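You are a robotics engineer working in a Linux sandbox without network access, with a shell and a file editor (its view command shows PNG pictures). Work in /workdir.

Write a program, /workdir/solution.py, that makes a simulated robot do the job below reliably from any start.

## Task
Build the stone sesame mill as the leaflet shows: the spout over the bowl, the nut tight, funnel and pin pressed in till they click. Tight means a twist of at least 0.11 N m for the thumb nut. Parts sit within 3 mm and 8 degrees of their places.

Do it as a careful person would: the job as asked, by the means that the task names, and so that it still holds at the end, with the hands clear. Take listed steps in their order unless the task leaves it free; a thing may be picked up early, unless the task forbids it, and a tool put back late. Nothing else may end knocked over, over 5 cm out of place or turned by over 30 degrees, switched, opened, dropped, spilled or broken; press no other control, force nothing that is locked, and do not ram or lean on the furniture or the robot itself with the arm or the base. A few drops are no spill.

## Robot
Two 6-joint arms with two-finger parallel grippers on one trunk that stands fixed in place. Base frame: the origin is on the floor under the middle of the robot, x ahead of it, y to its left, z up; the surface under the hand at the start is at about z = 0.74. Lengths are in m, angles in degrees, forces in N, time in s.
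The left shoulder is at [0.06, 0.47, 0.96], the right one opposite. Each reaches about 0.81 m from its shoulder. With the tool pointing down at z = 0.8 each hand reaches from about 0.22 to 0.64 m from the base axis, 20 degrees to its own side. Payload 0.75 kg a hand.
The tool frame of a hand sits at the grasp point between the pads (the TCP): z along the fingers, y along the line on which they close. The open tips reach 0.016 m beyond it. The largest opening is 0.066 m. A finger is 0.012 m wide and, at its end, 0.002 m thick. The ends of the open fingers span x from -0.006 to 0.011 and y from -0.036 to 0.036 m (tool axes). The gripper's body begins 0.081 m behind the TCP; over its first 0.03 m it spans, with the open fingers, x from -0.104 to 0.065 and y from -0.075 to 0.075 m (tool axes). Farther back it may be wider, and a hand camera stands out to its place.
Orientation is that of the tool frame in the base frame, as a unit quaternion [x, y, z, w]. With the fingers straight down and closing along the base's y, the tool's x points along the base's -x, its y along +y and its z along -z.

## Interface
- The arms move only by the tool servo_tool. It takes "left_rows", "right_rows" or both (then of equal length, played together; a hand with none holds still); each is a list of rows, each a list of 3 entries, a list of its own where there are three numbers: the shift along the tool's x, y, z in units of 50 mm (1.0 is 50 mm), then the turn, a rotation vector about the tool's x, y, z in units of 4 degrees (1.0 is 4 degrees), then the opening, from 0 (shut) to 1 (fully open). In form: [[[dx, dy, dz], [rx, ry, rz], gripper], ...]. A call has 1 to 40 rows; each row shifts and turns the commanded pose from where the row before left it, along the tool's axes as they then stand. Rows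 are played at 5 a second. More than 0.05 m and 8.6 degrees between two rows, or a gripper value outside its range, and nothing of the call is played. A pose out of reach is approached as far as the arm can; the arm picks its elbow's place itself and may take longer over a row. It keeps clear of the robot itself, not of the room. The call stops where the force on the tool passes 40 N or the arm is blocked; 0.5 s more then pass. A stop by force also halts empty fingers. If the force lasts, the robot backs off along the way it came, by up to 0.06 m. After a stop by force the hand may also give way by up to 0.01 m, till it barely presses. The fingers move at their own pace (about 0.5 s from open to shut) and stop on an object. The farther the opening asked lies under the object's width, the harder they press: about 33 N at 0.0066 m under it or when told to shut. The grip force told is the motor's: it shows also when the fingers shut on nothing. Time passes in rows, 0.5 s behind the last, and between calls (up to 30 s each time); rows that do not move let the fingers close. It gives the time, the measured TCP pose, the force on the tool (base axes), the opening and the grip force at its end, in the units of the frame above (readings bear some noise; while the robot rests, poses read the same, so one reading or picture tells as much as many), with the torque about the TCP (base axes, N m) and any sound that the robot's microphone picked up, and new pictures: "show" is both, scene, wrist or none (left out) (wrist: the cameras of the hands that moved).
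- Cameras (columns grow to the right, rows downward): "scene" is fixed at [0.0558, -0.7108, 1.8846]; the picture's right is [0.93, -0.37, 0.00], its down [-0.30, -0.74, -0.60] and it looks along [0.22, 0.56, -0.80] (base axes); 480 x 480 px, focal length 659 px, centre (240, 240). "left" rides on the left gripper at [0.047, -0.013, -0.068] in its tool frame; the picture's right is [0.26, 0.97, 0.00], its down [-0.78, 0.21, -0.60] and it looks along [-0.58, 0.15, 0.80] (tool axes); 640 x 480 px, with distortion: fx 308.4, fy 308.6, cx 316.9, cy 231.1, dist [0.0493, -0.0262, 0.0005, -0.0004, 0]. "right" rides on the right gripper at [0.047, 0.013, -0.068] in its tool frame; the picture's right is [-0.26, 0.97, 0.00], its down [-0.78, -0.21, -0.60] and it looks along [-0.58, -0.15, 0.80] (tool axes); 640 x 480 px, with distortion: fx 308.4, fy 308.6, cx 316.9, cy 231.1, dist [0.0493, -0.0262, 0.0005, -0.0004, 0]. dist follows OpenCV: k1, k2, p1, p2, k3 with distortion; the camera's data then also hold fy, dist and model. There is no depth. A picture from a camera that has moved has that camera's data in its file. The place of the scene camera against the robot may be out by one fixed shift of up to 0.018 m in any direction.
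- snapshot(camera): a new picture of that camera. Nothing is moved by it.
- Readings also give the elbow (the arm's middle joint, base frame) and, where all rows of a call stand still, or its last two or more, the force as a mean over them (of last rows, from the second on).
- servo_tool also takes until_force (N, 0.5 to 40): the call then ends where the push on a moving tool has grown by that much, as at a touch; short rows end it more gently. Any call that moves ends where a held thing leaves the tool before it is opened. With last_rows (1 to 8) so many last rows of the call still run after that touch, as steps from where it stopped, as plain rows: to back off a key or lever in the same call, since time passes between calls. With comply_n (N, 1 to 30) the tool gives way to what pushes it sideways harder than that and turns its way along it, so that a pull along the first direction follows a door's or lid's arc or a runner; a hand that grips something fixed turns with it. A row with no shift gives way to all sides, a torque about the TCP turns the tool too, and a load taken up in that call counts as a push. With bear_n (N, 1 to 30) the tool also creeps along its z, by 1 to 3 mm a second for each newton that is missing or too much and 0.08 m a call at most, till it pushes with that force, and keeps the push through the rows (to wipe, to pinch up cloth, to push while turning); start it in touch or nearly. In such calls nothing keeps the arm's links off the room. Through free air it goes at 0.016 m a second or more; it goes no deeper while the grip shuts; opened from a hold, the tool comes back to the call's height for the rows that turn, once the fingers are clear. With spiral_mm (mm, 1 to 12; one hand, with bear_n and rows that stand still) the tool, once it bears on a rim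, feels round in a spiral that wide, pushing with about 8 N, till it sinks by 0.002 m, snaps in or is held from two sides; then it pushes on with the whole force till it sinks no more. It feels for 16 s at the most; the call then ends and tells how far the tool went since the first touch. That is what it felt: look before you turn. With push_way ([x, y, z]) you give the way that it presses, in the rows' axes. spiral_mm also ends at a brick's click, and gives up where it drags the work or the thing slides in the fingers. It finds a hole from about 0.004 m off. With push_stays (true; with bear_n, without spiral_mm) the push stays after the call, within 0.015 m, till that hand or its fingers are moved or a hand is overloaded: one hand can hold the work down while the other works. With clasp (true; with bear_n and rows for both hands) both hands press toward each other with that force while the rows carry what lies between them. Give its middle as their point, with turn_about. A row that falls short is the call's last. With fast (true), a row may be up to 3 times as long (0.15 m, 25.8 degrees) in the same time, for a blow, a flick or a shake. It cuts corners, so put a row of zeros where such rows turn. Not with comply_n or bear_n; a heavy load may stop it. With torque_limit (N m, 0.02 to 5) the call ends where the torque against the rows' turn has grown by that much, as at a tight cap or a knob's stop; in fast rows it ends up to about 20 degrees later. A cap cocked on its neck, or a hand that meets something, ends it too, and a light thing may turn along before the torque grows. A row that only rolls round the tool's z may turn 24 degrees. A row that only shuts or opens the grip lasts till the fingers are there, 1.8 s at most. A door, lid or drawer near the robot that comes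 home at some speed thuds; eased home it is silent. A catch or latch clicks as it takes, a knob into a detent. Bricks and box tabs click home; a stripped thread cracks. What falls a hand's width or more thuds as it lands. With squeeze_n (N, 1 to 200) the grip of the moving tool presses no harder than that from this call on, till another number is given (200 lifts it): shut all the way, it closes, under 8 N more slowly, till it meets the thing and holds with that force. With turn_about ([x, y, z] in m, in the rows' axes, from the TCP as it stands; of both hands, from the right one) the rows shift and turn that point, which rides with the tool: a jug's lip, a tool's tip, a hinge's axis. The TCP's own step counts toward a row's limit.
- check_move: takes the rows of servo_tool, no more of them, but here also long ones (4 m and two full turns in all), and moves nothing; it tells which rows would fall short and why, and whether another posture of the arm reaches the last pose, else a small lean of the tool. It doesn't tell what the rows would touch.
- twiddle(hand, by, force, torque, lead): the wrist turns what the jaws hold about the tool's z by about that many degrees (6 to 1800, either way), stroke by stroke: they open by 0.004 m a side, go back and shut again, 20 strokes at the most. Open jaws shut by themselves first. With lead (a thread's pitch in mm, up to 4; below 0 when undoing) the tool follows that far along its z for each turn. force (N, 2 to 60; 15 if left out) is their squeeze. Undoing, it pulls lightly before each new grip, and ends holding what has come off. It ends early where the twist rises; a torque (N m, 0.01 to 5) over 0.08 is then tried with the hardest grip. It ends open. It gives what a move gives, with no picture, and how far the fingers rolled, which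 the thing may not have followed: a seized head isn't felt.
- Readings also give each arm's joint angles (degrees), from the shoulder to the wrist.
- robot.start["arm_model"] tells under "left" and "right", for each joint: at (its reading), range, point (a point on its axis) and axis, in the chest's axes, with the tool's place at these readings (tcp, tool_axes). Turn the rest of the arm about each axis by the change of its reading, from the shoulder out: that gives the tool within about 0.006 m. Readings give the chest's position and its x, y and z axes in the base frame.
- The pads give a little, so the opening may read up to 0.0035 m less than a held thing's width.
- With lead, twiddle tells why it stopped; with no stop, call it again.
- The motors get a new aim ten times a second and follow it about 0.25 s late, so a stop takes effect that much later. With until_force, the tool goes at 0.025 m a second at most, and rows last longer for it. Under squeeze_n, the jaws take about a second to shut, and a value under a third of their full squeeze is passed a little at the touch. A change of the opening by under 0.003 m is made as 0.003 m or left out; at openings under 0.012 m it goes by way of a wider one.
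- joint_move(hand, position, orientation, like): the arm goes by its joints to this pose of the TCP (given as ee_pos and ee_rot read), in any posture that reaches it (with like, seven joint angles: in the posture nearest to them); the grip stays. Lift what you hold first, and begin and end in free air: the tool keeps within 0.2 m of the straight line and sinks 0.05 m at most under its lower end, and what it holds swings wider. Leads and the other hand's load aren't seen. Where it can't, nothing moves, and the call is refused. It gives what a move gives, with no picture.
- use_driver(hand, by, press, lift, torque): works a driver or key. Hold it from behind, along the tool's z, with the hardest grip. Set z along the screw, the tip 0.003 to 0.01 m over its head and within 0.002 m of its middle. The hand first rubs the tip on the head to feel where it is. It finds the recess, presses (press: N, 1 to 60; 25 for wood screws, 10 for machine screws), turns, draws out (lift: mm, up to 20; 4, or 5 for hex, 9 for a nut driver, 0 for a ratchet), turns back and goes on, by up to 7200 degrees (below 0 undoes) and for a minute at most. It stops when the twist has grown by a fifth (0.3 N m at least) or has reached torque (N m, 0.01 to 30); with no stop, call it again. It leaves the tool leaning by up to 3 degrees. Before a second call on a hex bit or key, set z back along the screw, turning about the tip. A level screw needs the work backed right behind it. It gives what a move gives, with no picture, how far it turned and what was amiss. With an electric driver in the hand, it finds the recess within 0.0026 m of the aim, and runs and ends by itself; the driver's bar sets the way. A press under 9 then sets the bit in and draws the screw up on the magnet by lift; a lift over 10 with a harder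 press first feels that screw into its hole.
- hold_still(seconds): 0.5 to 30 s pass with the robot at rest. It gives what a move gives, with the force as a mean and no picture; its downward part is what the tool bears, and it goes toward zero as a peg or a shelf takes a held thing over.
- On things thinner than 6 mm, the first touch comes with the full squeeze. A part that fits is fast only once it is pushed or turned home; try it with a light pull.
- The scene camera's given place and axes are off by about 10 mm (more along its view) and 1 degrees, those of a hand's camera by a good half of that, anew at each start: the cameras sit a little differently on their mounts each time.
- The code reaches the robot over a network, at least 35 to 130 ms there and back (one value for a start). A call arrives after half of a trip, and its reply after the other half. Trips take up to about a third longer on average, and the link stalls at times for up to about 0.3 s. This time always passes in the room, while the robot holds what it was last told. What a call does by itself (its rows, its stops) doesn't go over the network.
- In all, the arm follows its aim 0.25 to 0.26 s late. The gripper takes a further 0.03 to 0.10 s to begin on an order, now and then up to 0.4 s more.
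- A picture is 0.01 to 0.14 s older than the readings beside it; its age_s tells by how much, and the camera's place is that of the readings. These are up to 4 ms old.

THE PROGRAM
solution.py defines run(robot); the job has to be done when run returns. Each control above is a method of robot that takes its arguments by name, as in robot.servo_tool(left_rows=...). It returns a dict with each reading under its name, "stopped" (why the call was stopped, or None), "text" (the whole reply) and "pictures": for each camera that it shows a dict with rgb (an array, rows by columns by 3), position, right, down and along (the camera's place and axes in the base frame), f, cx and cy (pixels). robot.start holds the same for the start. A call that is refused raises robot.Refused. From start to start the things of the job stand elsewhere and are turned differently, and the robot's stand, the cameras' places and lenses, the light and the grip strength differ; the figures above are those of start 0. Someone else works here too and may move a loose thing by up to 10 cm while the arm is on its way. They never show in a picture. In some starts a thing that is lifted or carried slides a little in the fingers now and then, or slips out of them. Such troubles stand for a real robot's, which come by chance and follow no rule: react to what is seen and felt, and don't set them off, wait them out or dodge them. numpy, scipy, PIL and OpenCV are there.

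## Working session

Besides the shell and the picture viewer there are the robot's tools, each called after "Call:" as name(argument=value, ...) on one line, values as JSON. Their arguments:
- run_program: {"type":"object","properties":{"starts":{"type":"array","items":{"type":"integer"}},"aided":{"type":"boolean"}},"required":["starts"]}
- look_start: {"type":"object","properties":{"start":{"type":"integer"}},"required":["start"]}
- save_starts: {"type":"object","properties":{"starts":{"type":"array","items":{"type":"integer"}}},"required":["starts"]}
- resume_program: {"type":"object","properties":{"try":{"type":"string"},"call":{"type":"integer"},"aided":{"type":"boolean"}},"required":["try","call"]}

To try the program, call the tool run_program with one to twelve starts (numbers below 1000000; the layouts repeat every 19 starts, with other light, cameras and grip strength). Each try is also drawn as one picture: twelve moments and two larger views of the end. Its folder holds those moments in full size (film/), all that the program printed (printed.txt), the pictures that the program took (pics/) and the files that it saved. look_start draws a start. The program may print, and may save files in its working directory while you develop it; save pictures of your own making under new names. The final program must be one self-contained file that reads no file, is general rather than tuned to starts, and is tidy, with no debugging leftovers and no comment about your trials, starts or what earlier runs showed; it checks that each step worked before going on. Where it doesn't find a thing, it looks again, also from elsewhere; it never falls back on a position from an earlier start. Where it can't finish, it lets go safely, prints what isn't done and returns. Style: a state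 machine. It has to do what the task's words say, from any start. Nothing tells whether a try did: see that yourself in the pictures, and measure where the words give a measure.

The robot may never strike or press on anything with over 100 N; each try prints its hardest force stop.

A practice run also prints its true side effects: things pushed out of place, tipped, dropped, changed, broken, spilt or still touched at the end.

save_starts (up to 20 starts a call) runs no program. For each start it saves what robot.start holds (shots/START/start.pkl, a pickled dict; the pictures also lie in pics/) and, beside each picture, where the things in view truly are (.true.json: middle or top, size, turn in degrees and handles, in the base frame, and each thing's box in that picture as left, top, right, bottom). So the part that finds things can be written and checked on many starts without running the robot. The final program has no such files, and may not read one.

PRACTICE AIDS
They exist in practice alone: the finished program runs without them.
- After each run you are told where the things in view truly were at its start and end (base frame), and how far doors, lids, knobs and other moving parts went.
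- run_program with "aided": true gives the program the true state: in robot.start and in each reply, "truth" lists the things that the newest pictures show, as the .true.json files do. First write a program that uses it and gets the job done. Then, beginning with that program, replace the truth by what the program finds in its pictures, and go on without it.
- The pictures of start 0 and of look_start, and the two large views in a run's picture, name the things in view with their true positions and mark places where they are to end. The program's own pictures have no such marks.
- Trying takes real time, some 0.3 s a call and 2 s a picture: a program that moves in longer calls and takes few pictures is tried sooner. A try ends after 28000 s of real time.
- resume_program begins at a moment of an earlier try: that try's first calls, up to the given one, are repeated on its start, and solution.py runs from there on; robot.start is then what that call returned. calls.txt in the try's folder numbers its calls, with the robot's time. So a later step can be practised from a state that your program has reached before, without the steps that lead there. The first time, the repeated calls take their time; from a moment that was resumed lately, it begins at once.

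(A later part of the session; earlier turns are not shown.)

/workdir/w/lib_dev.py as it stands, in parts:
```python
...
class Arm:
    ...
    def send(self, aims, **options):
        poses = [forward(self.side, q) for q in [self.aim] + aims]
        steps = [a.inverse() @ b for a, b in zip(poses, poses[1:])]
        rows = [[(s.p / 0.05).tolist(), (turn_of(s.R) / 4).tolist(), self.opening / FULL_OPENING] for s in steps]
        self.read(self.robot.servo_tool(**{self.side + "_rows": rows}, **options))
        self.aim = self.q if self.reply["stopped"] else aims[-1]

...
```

View /workdir/w/t0.png

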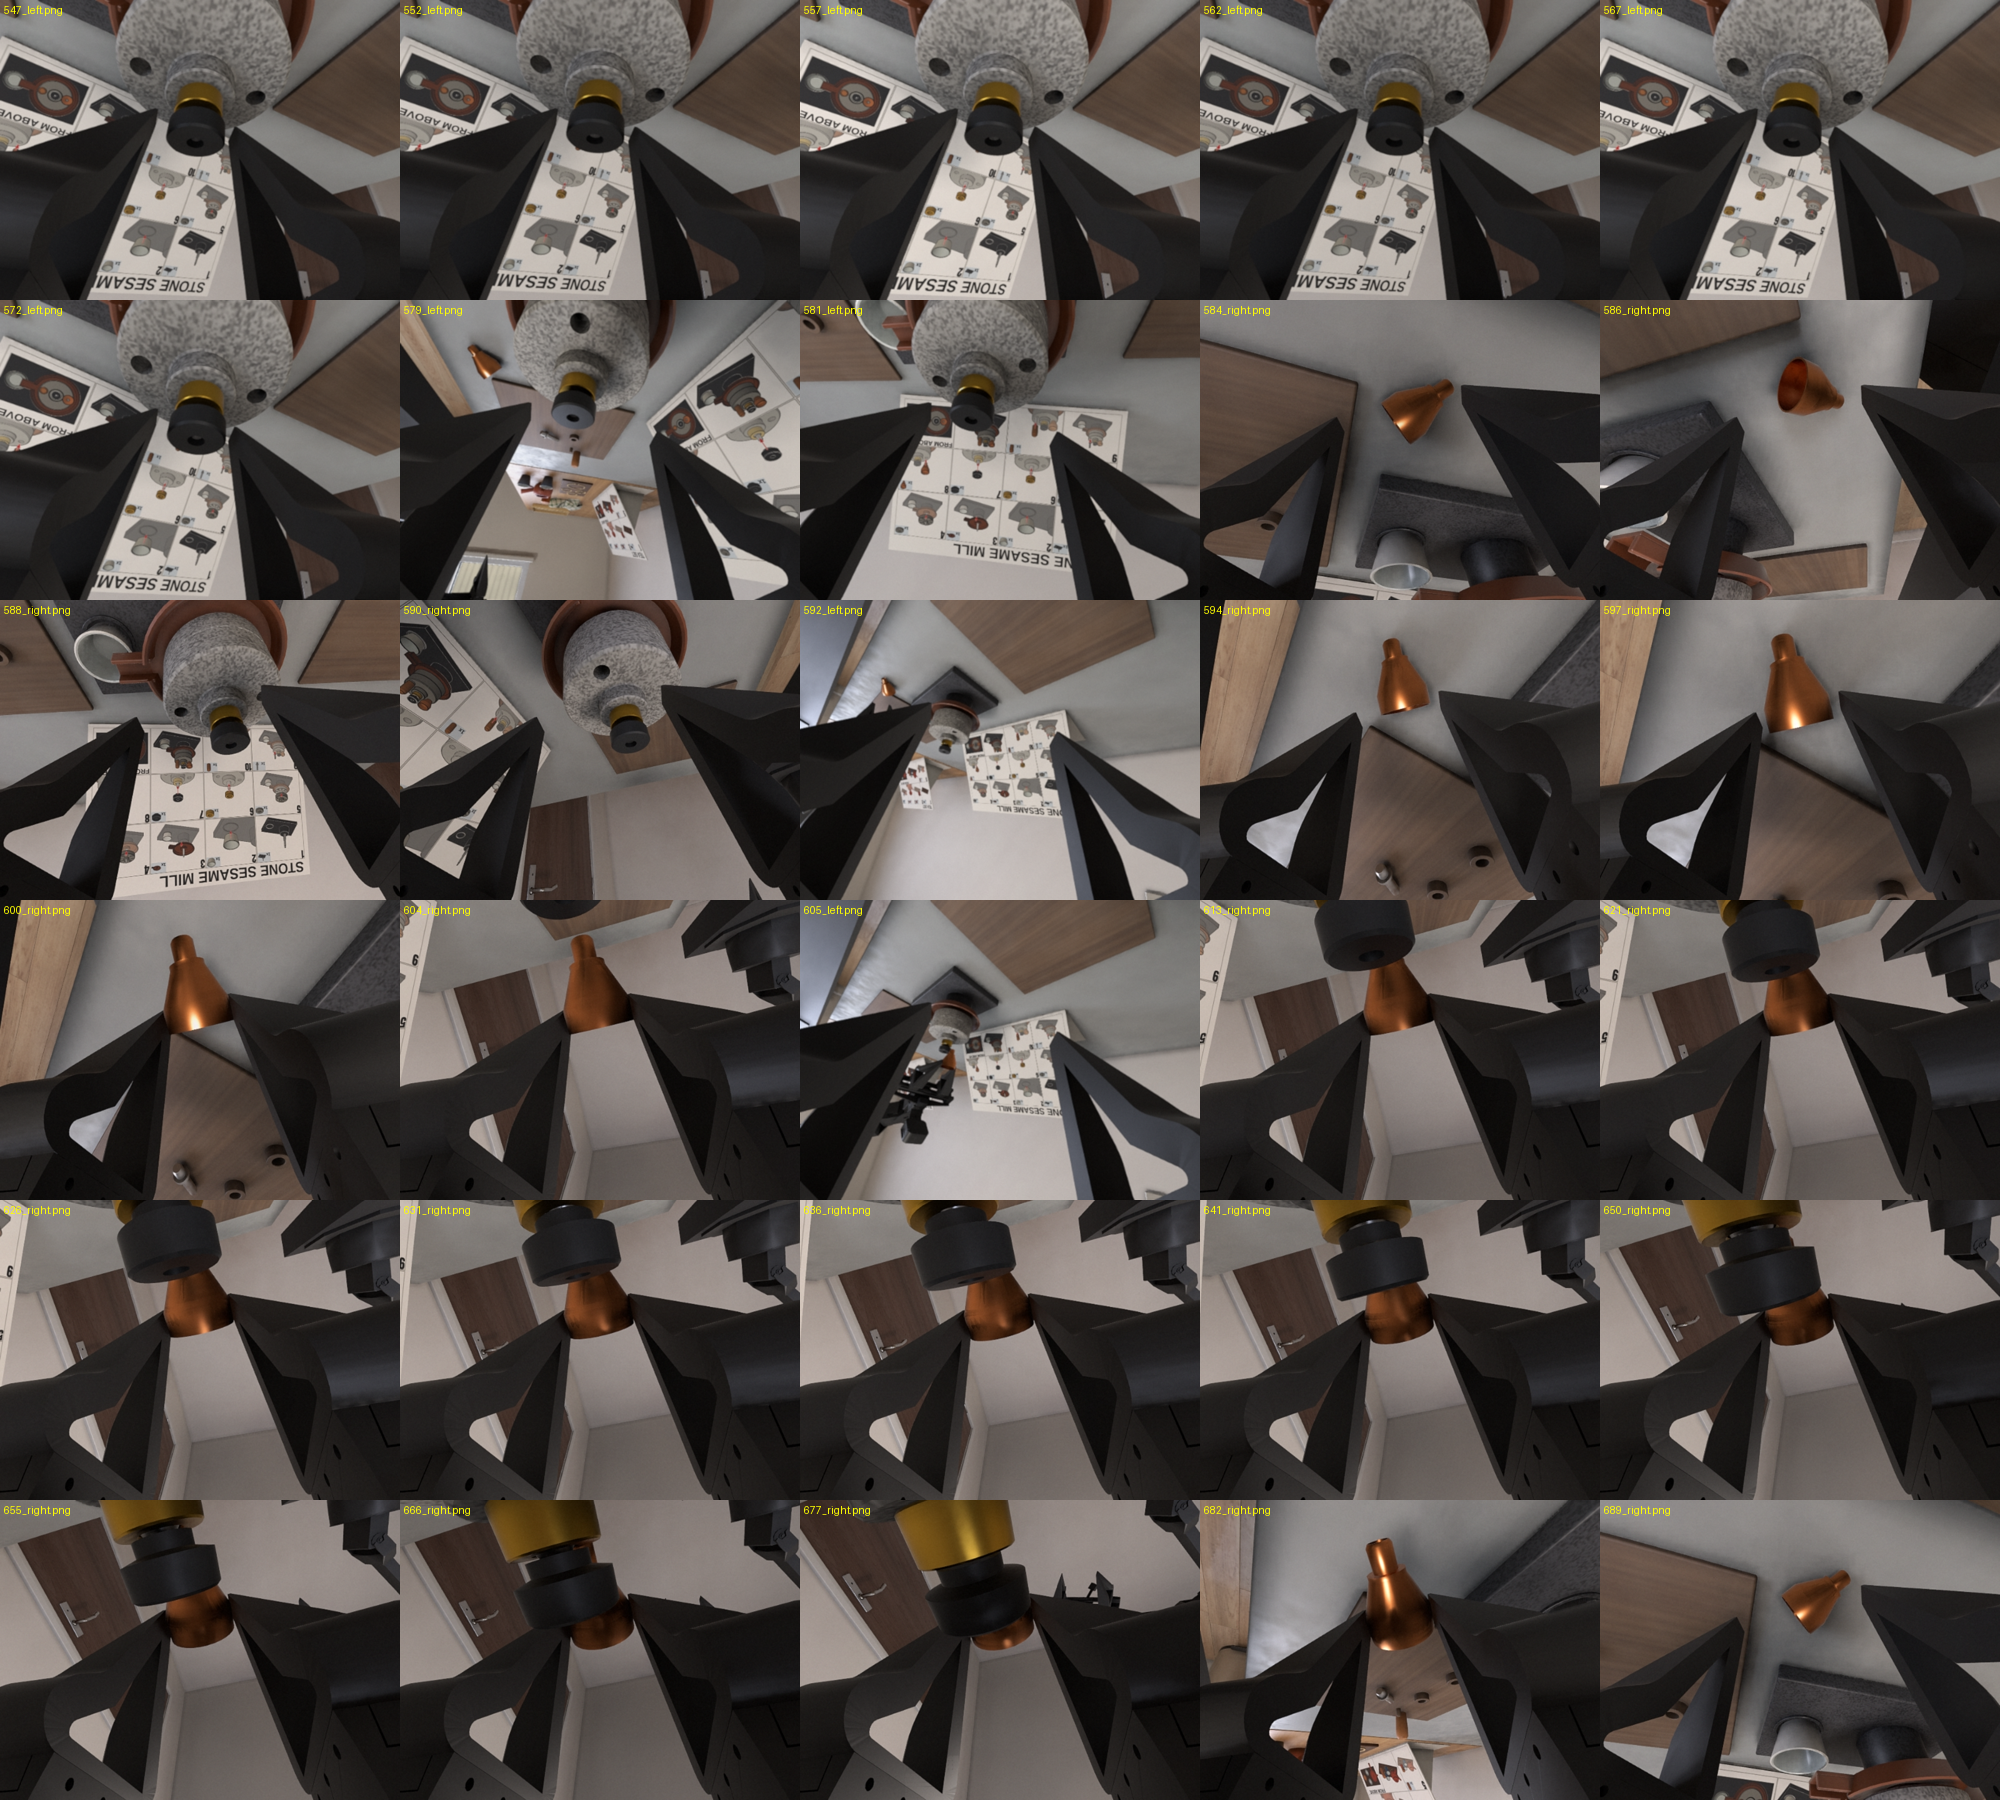

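View /workdir/w/t1.png

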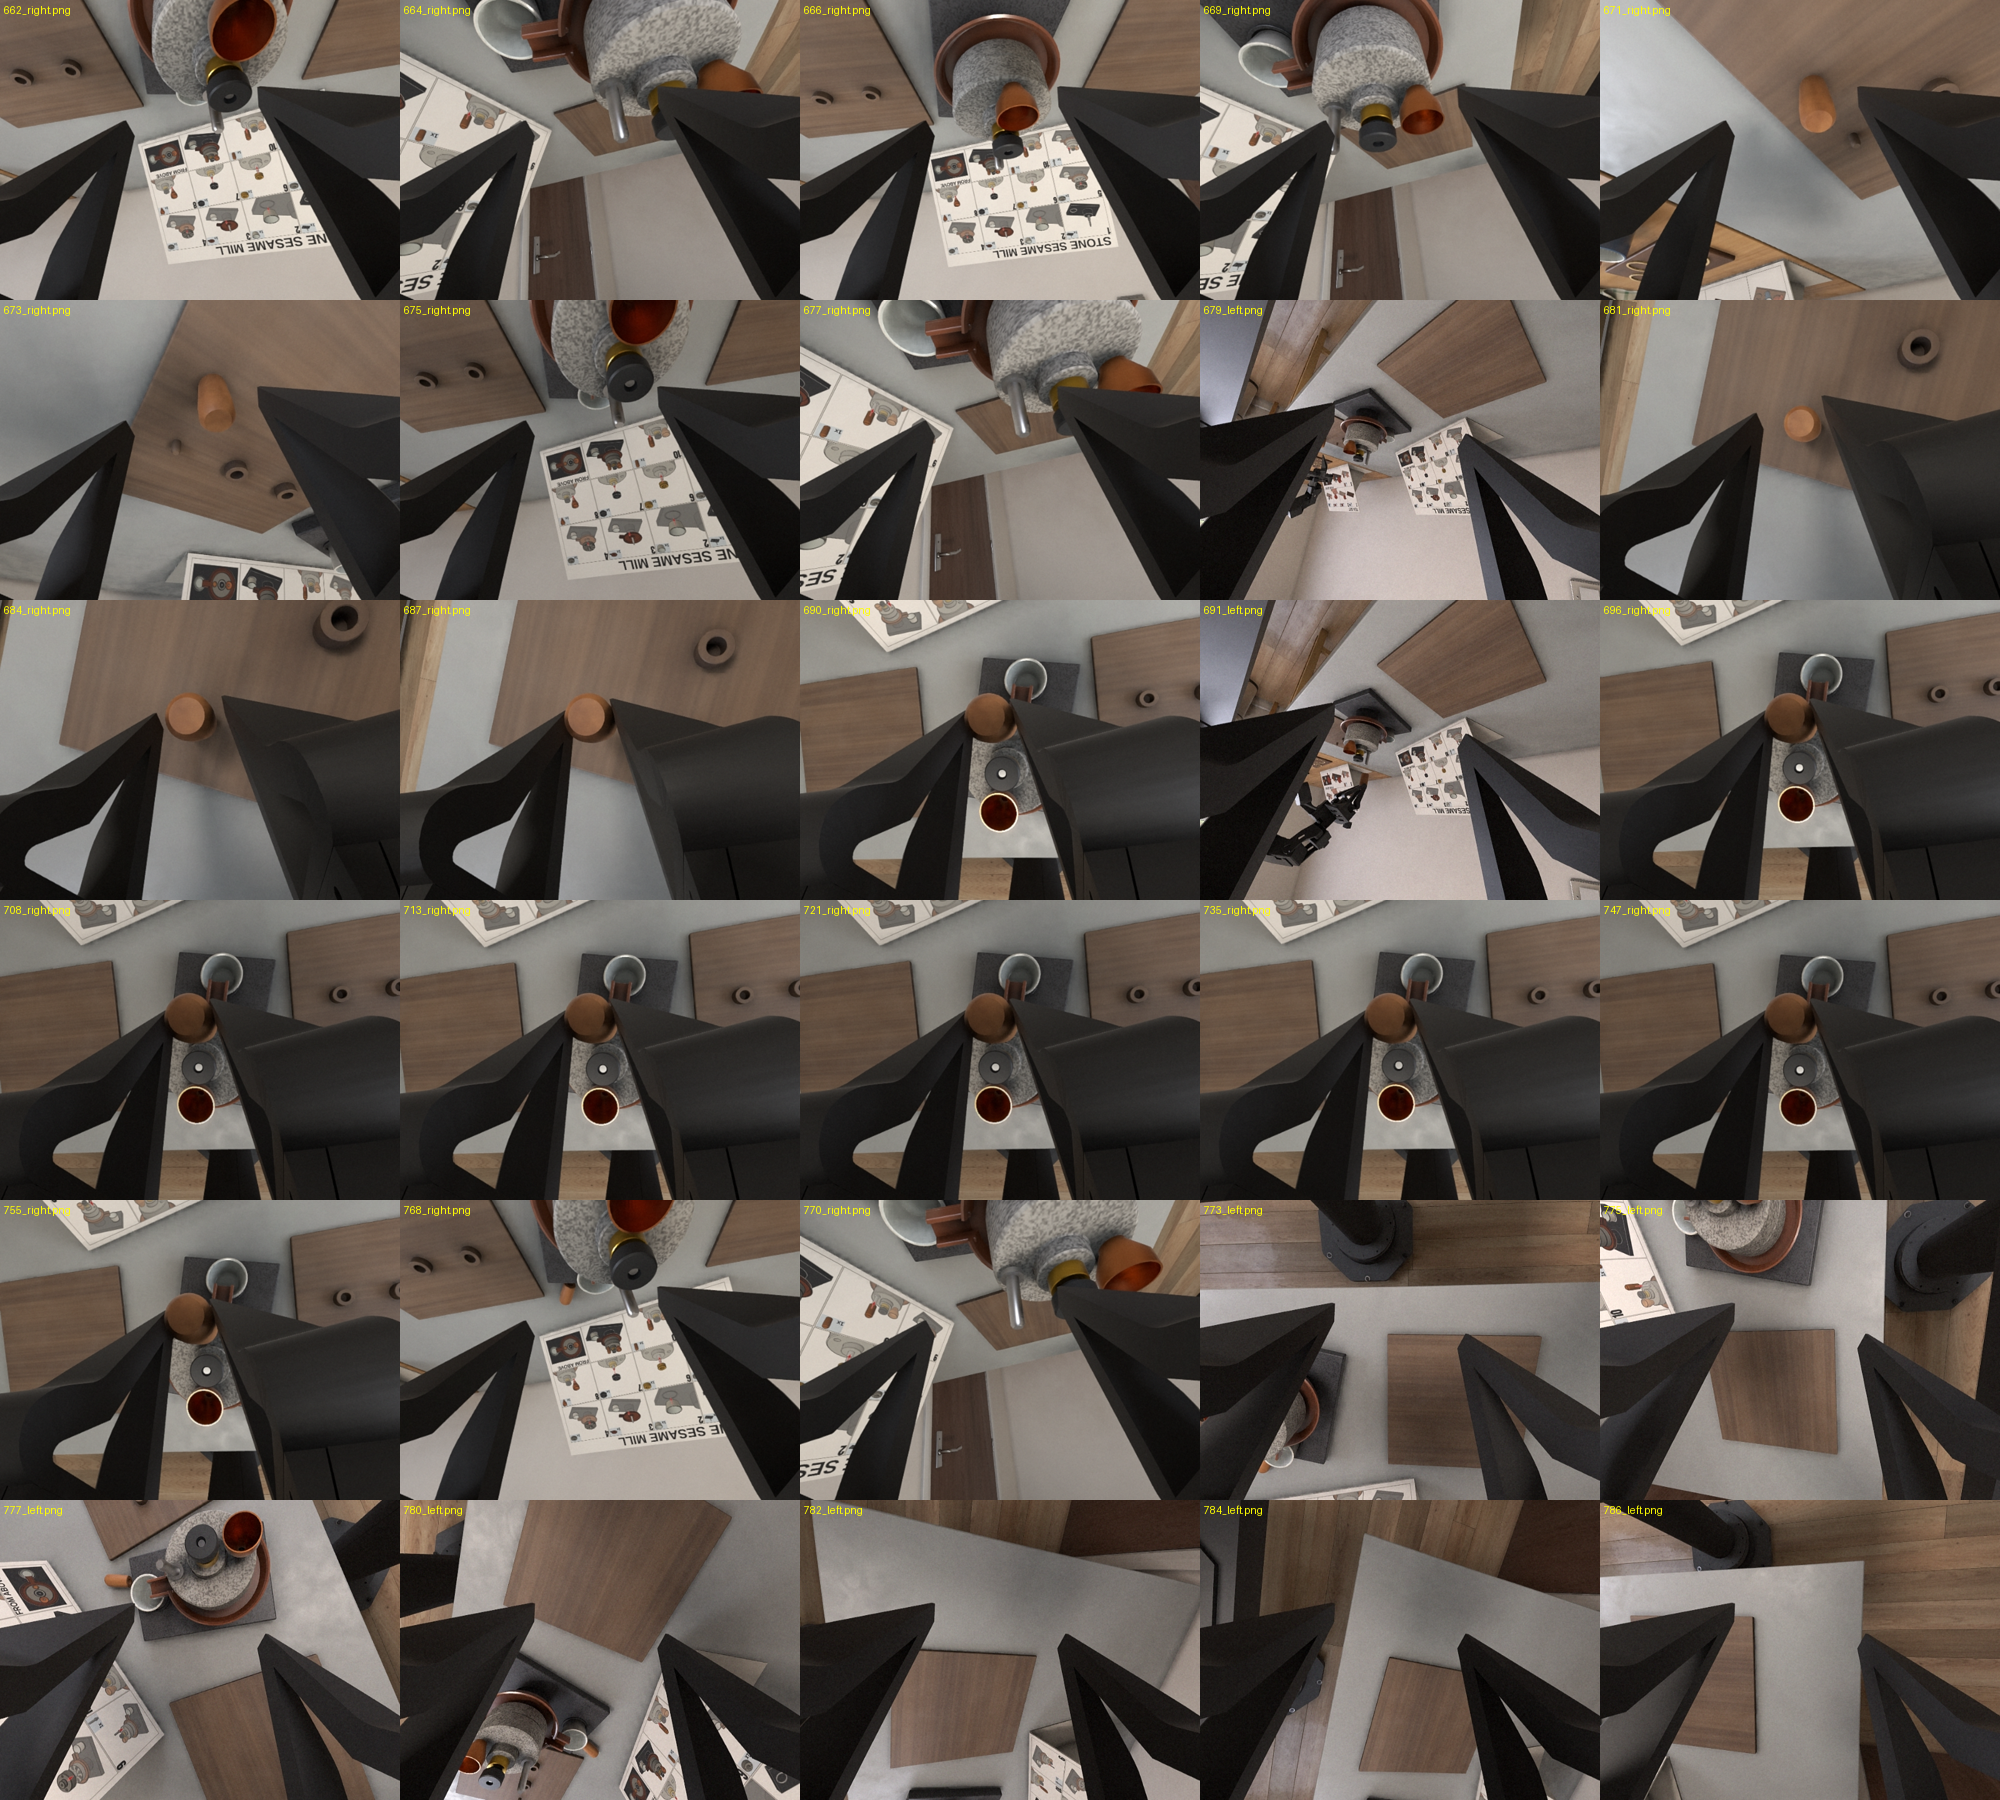

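```bash
cd /workdir; for d in runs/0[34]*_start*; do n=${d##*start}; if [ -f $d/log.txt ] && [ ${d:5:3} -ge 033 ]; then if [ $((n%19)) = 3 ]; then echo $d; awk '/^LOCATE funnel/{f=1} /^PRESS funnel/{f=0} f' $d/log.txt | grep "move \|probe\|TROUBLE" | cut -c1-70; fi; if [ $((n%19)) = 6 ]; then echo $d G; awk '/^LOCATE wooden/{f=1} f' $d/log.txt | grep "move \|probe\|TROUBLE\| h " | cut -c1-120; fi; fi; done; sed -n '690,730p' runs/054_start177/calls.txt | tr '\n' ';' | sed 's/servo_tool/s/g'; grep -h -A12 "^LOWER wooden" runs/04[259]*/log.txt | grep " h \|eased" | awk '{print $1,$2,$3,$4}' | grep -B1 eased | grep "^h" | sort -k2 -n | tail -4
```

```text
runs/033_start60
   move 5.7 right True lean 60 [-6.3  0.  45.1]
      probe 0 0 h 1.6 lag [-0.1 -0.2 -2.4] dq [-0.03  0.24  0.02  0.21
runs/034_start79
   move 5.7 right True lean 60 [-6.3  0.  45.1]
      probe 0 0 h 1.8 lag [-0.5 -0.4 -2.2] dq [ 0.03  0.07  0.3   0.34
runs/035_start82 G
   move 5.6 right True lean 35 [-4.4  0.  47.6]
      probe 0 0 h 25.8 lag [-1.2 -1.1 -6.1] dq [-0.04  0.18  0.6   0.23 -0.13  0.17] F [-6.9, -9.5, -1.7] M [0.35, -0.15
      h 6.2 stuck 0 lag [ 0.  -0.6  2.4] dq [-0.08 -0.35  0.2   0.17 -0.06 -0.18] F [-1.3, -0.7, 4.3] M [-0.18, 0.26, -0
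      h -0.5 stuck 0 lag [ 0.1 -0.8  4.5] dq [-0.08 -0.61  0.33  0.08 -0.13 -0.31] F [2.0, 3.1, 5.2] M [-0.21, 0.32, -0.
runs/036_start101 G
runs/036_start98
runs/037_start101 G
runs/041_start101 G
runs/044_start120 G
runs/045_start136
   move 5.6 right True lean 60 [-9.3  0.  46.8]
      probe 0 0 h 1.4 tilt 0.5 truth [0.418, 0.079, 0.883] lag [-0.2 -
runs/045_start139 G
   move 5.5 right True lean 36 [ 1.6  9.3 43.9]
      probe 0 0 h 29.0 tilt 0.6 truth [0.505, -0.018, 0.929] lag [-1.2 -0.3 -2.9] dq [ 0.03  0.14  0.13  0.24  0.14 -0.1
      h 7.7 stuck 0 lag [-0.5  0.2  0.8] dq [-0.03 -0.02 -0.25  0.47  0.29 -0.5 ] F [1.3, 1.4, 4.2] M [-0.19, 0.27, -0.1
      h 0.2 stuck 0 lag [-0.   0.4  1.3] dq [-0.07 -0.05 -0.24  0.5   0.13 -0.67] F [1.1, 0.8, 5.2] M [-0.23, 0.28, -0.1
runs/048_start6 G
runs/049_start155
   move 5.6 right True lean 60 [-9.3  0.  46.8]
      probe 0 0 h 1.8 tilt 0.6 truth [0.419, 0.079, 0.884] lag [-0.5 -
runs/049_start158 G
   move 5.5 right True lean 36 [ 9.5  0.  43.9]
      probe 0 0 h 30.0 tilt 0.9 truth [0.505, -0.019, 0.931] lag [-0.8 -0.2 -2. ] dq [-0.01 -0.14  0.59  0.07 -0.44  0.2
      h 8.6 stuck 0 lag [-0.2  0.4  0.6] dq [-0.11 -0.21  0.2   0.48 -0.38 -0.43] F [0.3, 1.4, 4.5] M [-0.22, 0.29, -0.1
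      h 0.2 stuck 0 lag [-0.1 -0.2  1.2] dq [-0.13 -0.29  0.24  0.42 -0.28 -0.19] F [-2.2, -2.6, 2.9] M [0.01, 0.1, -0.0
690 1289.8 s snapshot;691 1291.5 s s;692 1293.1 s s;693 1294.5 s s;694 1295.9 s s;695 1297.5 s s;696 1299.4 s s;697 1301.2 s s;698 1301.3 s snapshot;699 1303.1 s s;700 1304.7 s s;701 1306.5 s s;702 1308.3 s s;703 1309.9 s s;704 1310.8 s s;705 1316.6 s s;706 1322.4 s s;707 1323.4 s s;708 1324.8 s s;709 1326.8 s s;710 1335.4 s s;711 1335.5 s snapshot;712 1339.7 s s;713 1339.8 s snapshot;714 1344.3 s s;715 1348.1 s s;716 1348.2 s snapshot;717 1352.6 s s;718 1352.7 s snapshot;719 1355.1 s s;720 1355.2 s snapshot;721 1361.4 s s;722 1361.4 s snapshot;723 1364.6 s s;724 1364.7 s snapshot;725 1367.1 s s;726 1367.2 s snapshot;727 1371.4 s s;728 1371.5 s snapshot;729 1374.1 s s;730 1374.2 s snapshot;h 2.0 stuck 1
h 2.1 stuck 1
h 2.4 stuck 1
h 2.8 stuck 1
```

```bash
cd /workdir && cmp solution.py w/final_v3.py && echo same && wc solution.py && uptime && nproc
```

```text
same
  2369  15368 124642 solution.py
 15:29:34 up 22:20,  0 users,  load average: 0.03, 0.03, 0.12
2
```

Call:
run_program(starts=[182,183,184,185,186,188], aided=false)

```text
start 182: the program ran to its end; ended at 1217 s after 639 calls; force stops 0; side effects: none; picture: runs/055_start182/film.png
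truly, at the start (base frame, m): mill base middle [0.426, -0.008, 0.826], turned -164.0 degrees; sesame bowl middle [0.337, -0.176, 0.765], turned 47.0 degrees; catch pan middle [0.393, 0.289, 0.756], turned 104.0 degrees; furrowed millstone middle [0.579, 0.32, 0.766], turned -100.0 degrees; runner stone middle [0.542, 0.199, 0.769], turned -96.0 degrees; brass collar middle [0.559, -0.18, 0.754], turned 95.0 degrees; wooden grip middle [0.485, -0.347, 0.771], turned -90.0 degrees; thumb nut middle [0.337, -0.306, 0.756], turned 6.0 degrees; copper funnel middle [0.559, -0.376, 0.76], turned 131.0 degrees; handle pin middle [0.418, -0.224, 0.756], turned 172.0 degrees; millstone board middle [0.473, 0.269, 0.744], turned -96.0 degrees; mill fittings board middle [0.455, -0.265, 0.751], turned -90.0 degrees; sesame mill leaflet middle [0.734, -0.018, 0.873], turned -90.0 degrees
truly, at the end (base frame, m): mill base middle [0.426, -0.008, 0.826], turned -164.0 degrees; sesame bowl middle [0.355, -0.028, 0.779], turned 61.0 degrees; catch pan middle [0.446, -0.002, 0.814], turned -163.0 degrees; furrowed millstone middle [0.459, 0.002, 0.838], turned -163.0 degrees; runner stone middle [0.46, 0.002, 0.865], turned -163.0 degrees; brass collar middle [0.46, 0.002, 0.892], turned 76.0 degrees; wooden grip middle [0.426, -0.008, 0.899], turned -110.0 degrees; thumb nut middle [0.46, 0.002, 0.907], turned 100.0 degrees; copper funnel middle [0.494, 0.013, 0.882], turned 125.0 degrees; handle pin middle [0.426, -0.008, 0.888], turned -172.0 degrees; mill fittings board middle [0.454, -0.265, 0.751], turned -90.0 degrees; millstone board middle [0.473, 0.269, 0.744], turned -96.0 degrees
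The mill is built. The thumb nut bore 0.22 N m; funnel and pin clicked.

start 183: the program ran to its end; ended at 1617 s after 834 calls; force stops 0; side effects: none; picture: runs/055_start183/film.png
truly, at the start (base frame, m): mill base middle [0.477, 0.053, 0.826], turned -89.0 degrees; sesame bowl middle [0.324, 0.019, 0.757], turned -104.0 degrees; catch pan middle [0.4, 0.365, 0.756], turned -100.0 degrees; furrowed millstone middle [0.585, 0.397, 0.766], turned -45.0 degrees; runner stone middle [0.514, 0.271, 0.769], turned -100.0 degrees; brass collar middle [0.358, -0.39, 0.746], turned -106.0 degrees; wooden grip middle [0.456, -0.288, 0.771], turned 35.0 degrees; thumb nut middle [0.299, -0.094, 0.748], turned -122.0 degrees; copper funnel middle [0.607, -0.231, 0.756], turned -96.0 degrees; handle pin middle [0.418, -0.153, 0.756], turned 119.0 degrees; mill fittings board middle [0.455, -0.215, 0.751], turned -90.0 degrees; millstone board middle [0.45, 0.345, 0.744], turned -100.0 degrees; sesame mill leaflet middle [0.745, 0.062, 0.873], turned -83.0 degrees
truly, at the end (base frame, m): mill base middle [0.477, 0.053, 0.826], turned -89.0 degrees; sesame bowl middle [0.479, -0.024, 0.779], turned -52.0 degrees; catch pan middle [0.476, 0.074, 0.814], turned -89.0 degrees; furrowed millstone middle [0.476, 0.087, 0.838], turned -90.0 degrees; runner stone middle [0.477, 0.088, 0.865], turned -90.0 degrees; brass collar middle [0.476, 0.088, 0.892], turned 40.0 degrees; wooden grip middle [0.476, 0.052, 0.899], turned 17.0 degrees; thumb nut middle [0.476, 0.088, 0.907], turned -84.0 degrees; copper funnel middle [0.476, 0.124, 0.882], turned -163.0 degrees; handle pin middle [0.476, 0.051, 0.888], turned -148.0 degrees; millstone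 board middle [0.45, 0.345, 0.744], turned -100.0 degrees; mill fittings board middle [0.455, -0.215, 0.751], turned -90.0 degrees
Trouble in step CARRY (furrowed stone): the left arm was stopped: stopped in row 10 (left hand): the held thing left the tool; the commanded pose is now the measured one
Trouble in step PICK (furrowed stone): the furrowed stone isn't where it was
Trouble in step PICK (funnel): the funnel isn't where it was
The mill is built. The thumb nut bore 0.16 N m; funnel and pin clicked.

start 184: the program ran to its end; ended at 1261 s after 674 calls; force stops 0; side effects: none; picture: runs/055_start184/film.png
truly, at the start (base frame, m): mill base middle [0.498, 0.057, 0.826], turned -86.0 degrees; sesame bowl middle [0.385, -0.387, 0.757], turned -101.0 degrees; catch pan middle [0.453, 0.376, 0.756], turned -95.0 degrees; furrowed millstone middle [0.645, 0.425, 0.766], turned 119.0 degrees; runner stone middle [0.574, 0.291, 0.769], turned -95.0 degrees; brass collar middle [0.544, -0.096, 0.754], turned 79.0 degrees; thumb nut middle [0.478, -0.406, 0.748], turned 147.0 degrees; copper funnel middle [0.426, -0.238, 0.76], turned -156.0 degrees; handle pin middle [0.494, -0.181, 0.756], turned -57.0 degrees; millstone board middle [0.504, 0.36, 0.744], turned -95.0 degrees; mill fittings board middle [0.505, -0.215, 0.751], turned -90.0 degrees
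truly, at the end (base frame, m): mill base middle [0.498, 0.057, 0.826], turned -86.0 degrees; sesame bowl middle [0.503, -0.019, 0.779], turned -19.0 degrees; catch pan middle [0.496, 0.078, 0.814], turned -87.0 degrees; furrowed millstone middle [0.495, 0.092, 0.838], turned 92.0 degrees; runner stone middle [0.495, 0.092, 0.865], turned -88.0 degrees; brass collar middle [0.495, 0.092, 0.892], turned 50.0 degrees; wooden grip middle [0.496, 0.055, 0.899], turned -162.0 degrees; thumb nut middle [0.495, 0.092, 0.907], turned 149.0 degrees; copper funnel middle [0.494, 0.128, 0.882], turned 6.0 degrees; handle pin middle [0.497, 0.055, 0.888], turned 171.0 degrees; millstone board middle [0.504, 0.36, 0.744], turned -95.0 degrees; blue tea bowl middle [0.473, -0.638, 0.763], turned -90.0 degrees; mill fittings board middle [0.505, -0.215, 0.751], turned -90.0 degrees
The mill is built. The thumb nut bore 0.23 N m; funnel and pin clicked.

start 185: the program ran to its end; ended at 1305 s after 709 calls; force stops 0; side effects: none; picture: runs/055_start185/film.png
truly, at the start (base frame, m): mill base middle [0.441, 0.077, 0.826], turned -168.0 degrees; sesame bowl middle [0.327, -0.329, 0.765], turned -43.0 degrees; catch pan middle [0.386, 0.355, 0.756], turned -89.0 degrees; furrowed millstone middle [0.57, 0.417, 0.766], turned -80.0 degrees; runner stone middle [0.515, 0.284, 0.769], turned -89.0 degrees; brass collar middle [0.29, -0.14, 0.75], turned 51.0 degrees; wooden grip middle [0.487, -0.292, 0.771], turned 35.0 degrees; thumb nut middle [0.431, -0.13, 0.756], turned -155.0 degrees; copper funnel middle [0.469, -0.408, 0.752], turned -46.0 degrees; handle pin middle [0.463, -0.191, 0.756], turned 53.0 degrees; mill fittings board middle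 [0.437, -0.222, 0.751], turned -88.0 degrees; millstone board middle [0.438, 0.345, 0.744], turned -89.0 degrees
truly, at the end (base frame, m): mill base middle [0.441, 0.077, 0.826], turned -168.0 degrees; sesame bowl middle [0.368, 0.062, 0.779], turned 70.0 degrees; catch pan middle [0.461, 0.082, 0.814], turned -168.0 degrees; furrowed millstone middle [0.475, 0.084, 0.838], turned -79.0 degrees; runner stone middle [0.475, 0.084, 0.865], turned -170.0 degrees; brass collar middle [0.475, 0.085, 0.892], turned -91.0 degrees; wooden grip middle [0.44, 0.077, 0.899], turned 5.0 degrees; thumb nut middle [0.475, 0.084, 0.907], turned -66.0 degrees; copper funnel middle [0.511, 0.091, 0.882], turned 7.0 degrees; handle pin middle [0.44, 0.077, 0.888], turned -169.0 degrees; millstone board middle [0.438, 0.345, 0.744], turned -89.0 degrees; mill fittings board middle [0.437, -0.222, 0.751], turned -88.0 degrees; blue tea bowl middle [0.423, -0.638, 0.763], turned -90.0 degrees
Trouble in step CARRY (catch pan): the left arm was stopped: stopped in row 13 (left hand): the held thing left the tool; the commanded pose is now the measured one
Trouble in step PICK (furrowed stone): the left arm was stopped: stopped in row 7 (left hand): the held thing left the tool; the commanded pose is now the measured one
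The mill is built. The thumb nut bore 0.23 N m; funnel and pin clicked.

start 186: the program ran to its end; ended at 1301 s after 678 calls; force stops 0; side effects: none; picture: runs/055_start186/film.png
truly, at the start (base frame, m): mill base middle [0.496, -0.047, 0.826], turned -89.0 degrees; sesame bowl middle [0.408, -0.533, 0.757], turned -129.0 degrees; catch pan middle [0.359, 0.211, 0.756], turned 102.0 degrees; furrowed millstone middle [0.45, 0.431, 0.764], turned 128.0 degrees; runner stone middle [0.536, 0.283, 0.769], turned -87.0 degrees; brass collar middle [0.326, -0.314, 0.754], turned 50.0 degrees; wooden grip middle [0.424, -0.395, 0.771], turned -164.0 degrees; thumb nut middle [0.561, -0.197, 0.756], turned -101.0 degrees; copper funnel middle [0.573, -0.369, 0.76], turned -87.0 degrees; handle pin middle [0.473, -0.357, 0.756], turned -152.0 degrees; mill fittings board middle [0.455, -0.315, 0.751], turned -90.0 degrees; millstone board middle [0.434, 0.279, 0.744], turned -85.0 degrees
truly, at the end (base frame, m): mill base middle [0.496, -0.047, 0.826], turned -89.0 degrees; sesame bowl middle [0.497, -0.122, 0.779], turned -129.0 degrees; catch pan middle [0.495, -0.025, 0.814], turned -89.0 degrees; furrowed millstone middle [0.495, -0.012, 0.838], turned 90.0 degrees; runner stone middle [0.495, -0.012, 0.865], turned -88.0 degrees; brass collar middle [0.495, -0.012, 0.892], turned 176.0 degrees; wooden grip middle [0.498, -0.047, 0.899], turned -177.0 degrees; thumb nut middle [0.495, -0.012, 0.907], turned -116.0 degrees; copper funnel middle [0.494, 0.024, 0.882], turned -169.0 degrees; handle pin middle [0.497, -0.048, 0.888], turned -169.0 degrees; millstone board middle [0.434, 0.278, 0.744], turned -85.0 degrees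; mill fittings board middle [0.455, -0.315, 0.751], turned -90.0 degrees
The mill is built. The thumb nut bore 0.13 N m; funnel and pin clicked.

start 188: the program ran to its end; ended at 1408 s after 729 calls; force stops 0; side effects: none; picture: runs/055_start188/film.png
truly, at the start (base frame, m): mill base middle [0.449, 0.056, 0.826], turned 169.0 degrees; sesame bowl middle [0.571, -0.169, 0.765], turned -138.0 degrees; catch pan middle [0.352, 0.382, 0.756], turned -93.0 degrees; furrowed millstone middle [0.59, 0.437, 0.765], turned 102.0 degrees; runner stone middle [0.547, 0.305, 0.769], turned 87.0 degrees; brass collar middle [0.56, -0.346, 0.752], turned 69.0 degrees; wooden grip middle [0.466, -0.308, 0.771], turned 126.0 degrees; thumb nut middle [0.325, -0.38, 0.748], turned 171.0 degrees; copper funnel middle [0.5, -0.401, 0.752], turned -158.0 degrees; handle pin middle [0.457, -0.21, 0.756], turned -78.0 degrees; mill fittings board middle [0.455, -0.215, 0.751], turned -90.0 degrees; millstone board middle [0.447, 0.384, 0.744], turned -89.0 degrees
truly, at the end (base frame, m): mill base middle [0.496, 0.107, 0.826], turned 173.0 degrees; sesame bowl middle [0.422, 0.117, 0.779], turned -139.0 degrees; catch pan middle [0.517, 0.104, 0.814], turned 175.0 degrees; furrowed millstone middle [0.531, 0.103, 0.838], turned 86.0 degrees; runner stone middle [0.531, 0.103, 0.865], turned 172.0 degrees; brass collar middle [0.531, 0.103, 0.892], turned 177.0 degrees; wooden grip middle [0.495, 0.108, 0.899], turned 80.0 degrees; thumb nut middle [0.531, 0.103, 0.907], turned -69.0 degrees; copper funnel middle [0.566, 0.098, 0.882], turned 91.0 degrees; handle pin middle [0.495, 0.108, 0.888], turned -179.0 degrees; millstone board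 middle [0.447, 0.384, 0.744], turned -89.0 degrees; mill fittings board middle [0.455, -0.215, 0.751], turned -90.0 degrees; blue tea bowl middle [0.423, -0.638, 0.763], turned -90.0 degrees
Trouble in step SURVEY (table): the base isn't where it was
The mill is built. The thumb nut bore 0.23 N m; funnel and pin clicked.
```

```bash
cd /workdir && ls runs | tail -8 && ls runs/055_start186 && cat runs/055_start186/printed.txt
```

```text
054_start180
054_start181
055_start182
055_start183
055_start184
055_start185
055_start186
055_start188
calls.txt
film
film.png
pics
printed.txt
solution.py
The mill is built. The thumb nut bore 0.13 N m; funnel and pin clicked.
```

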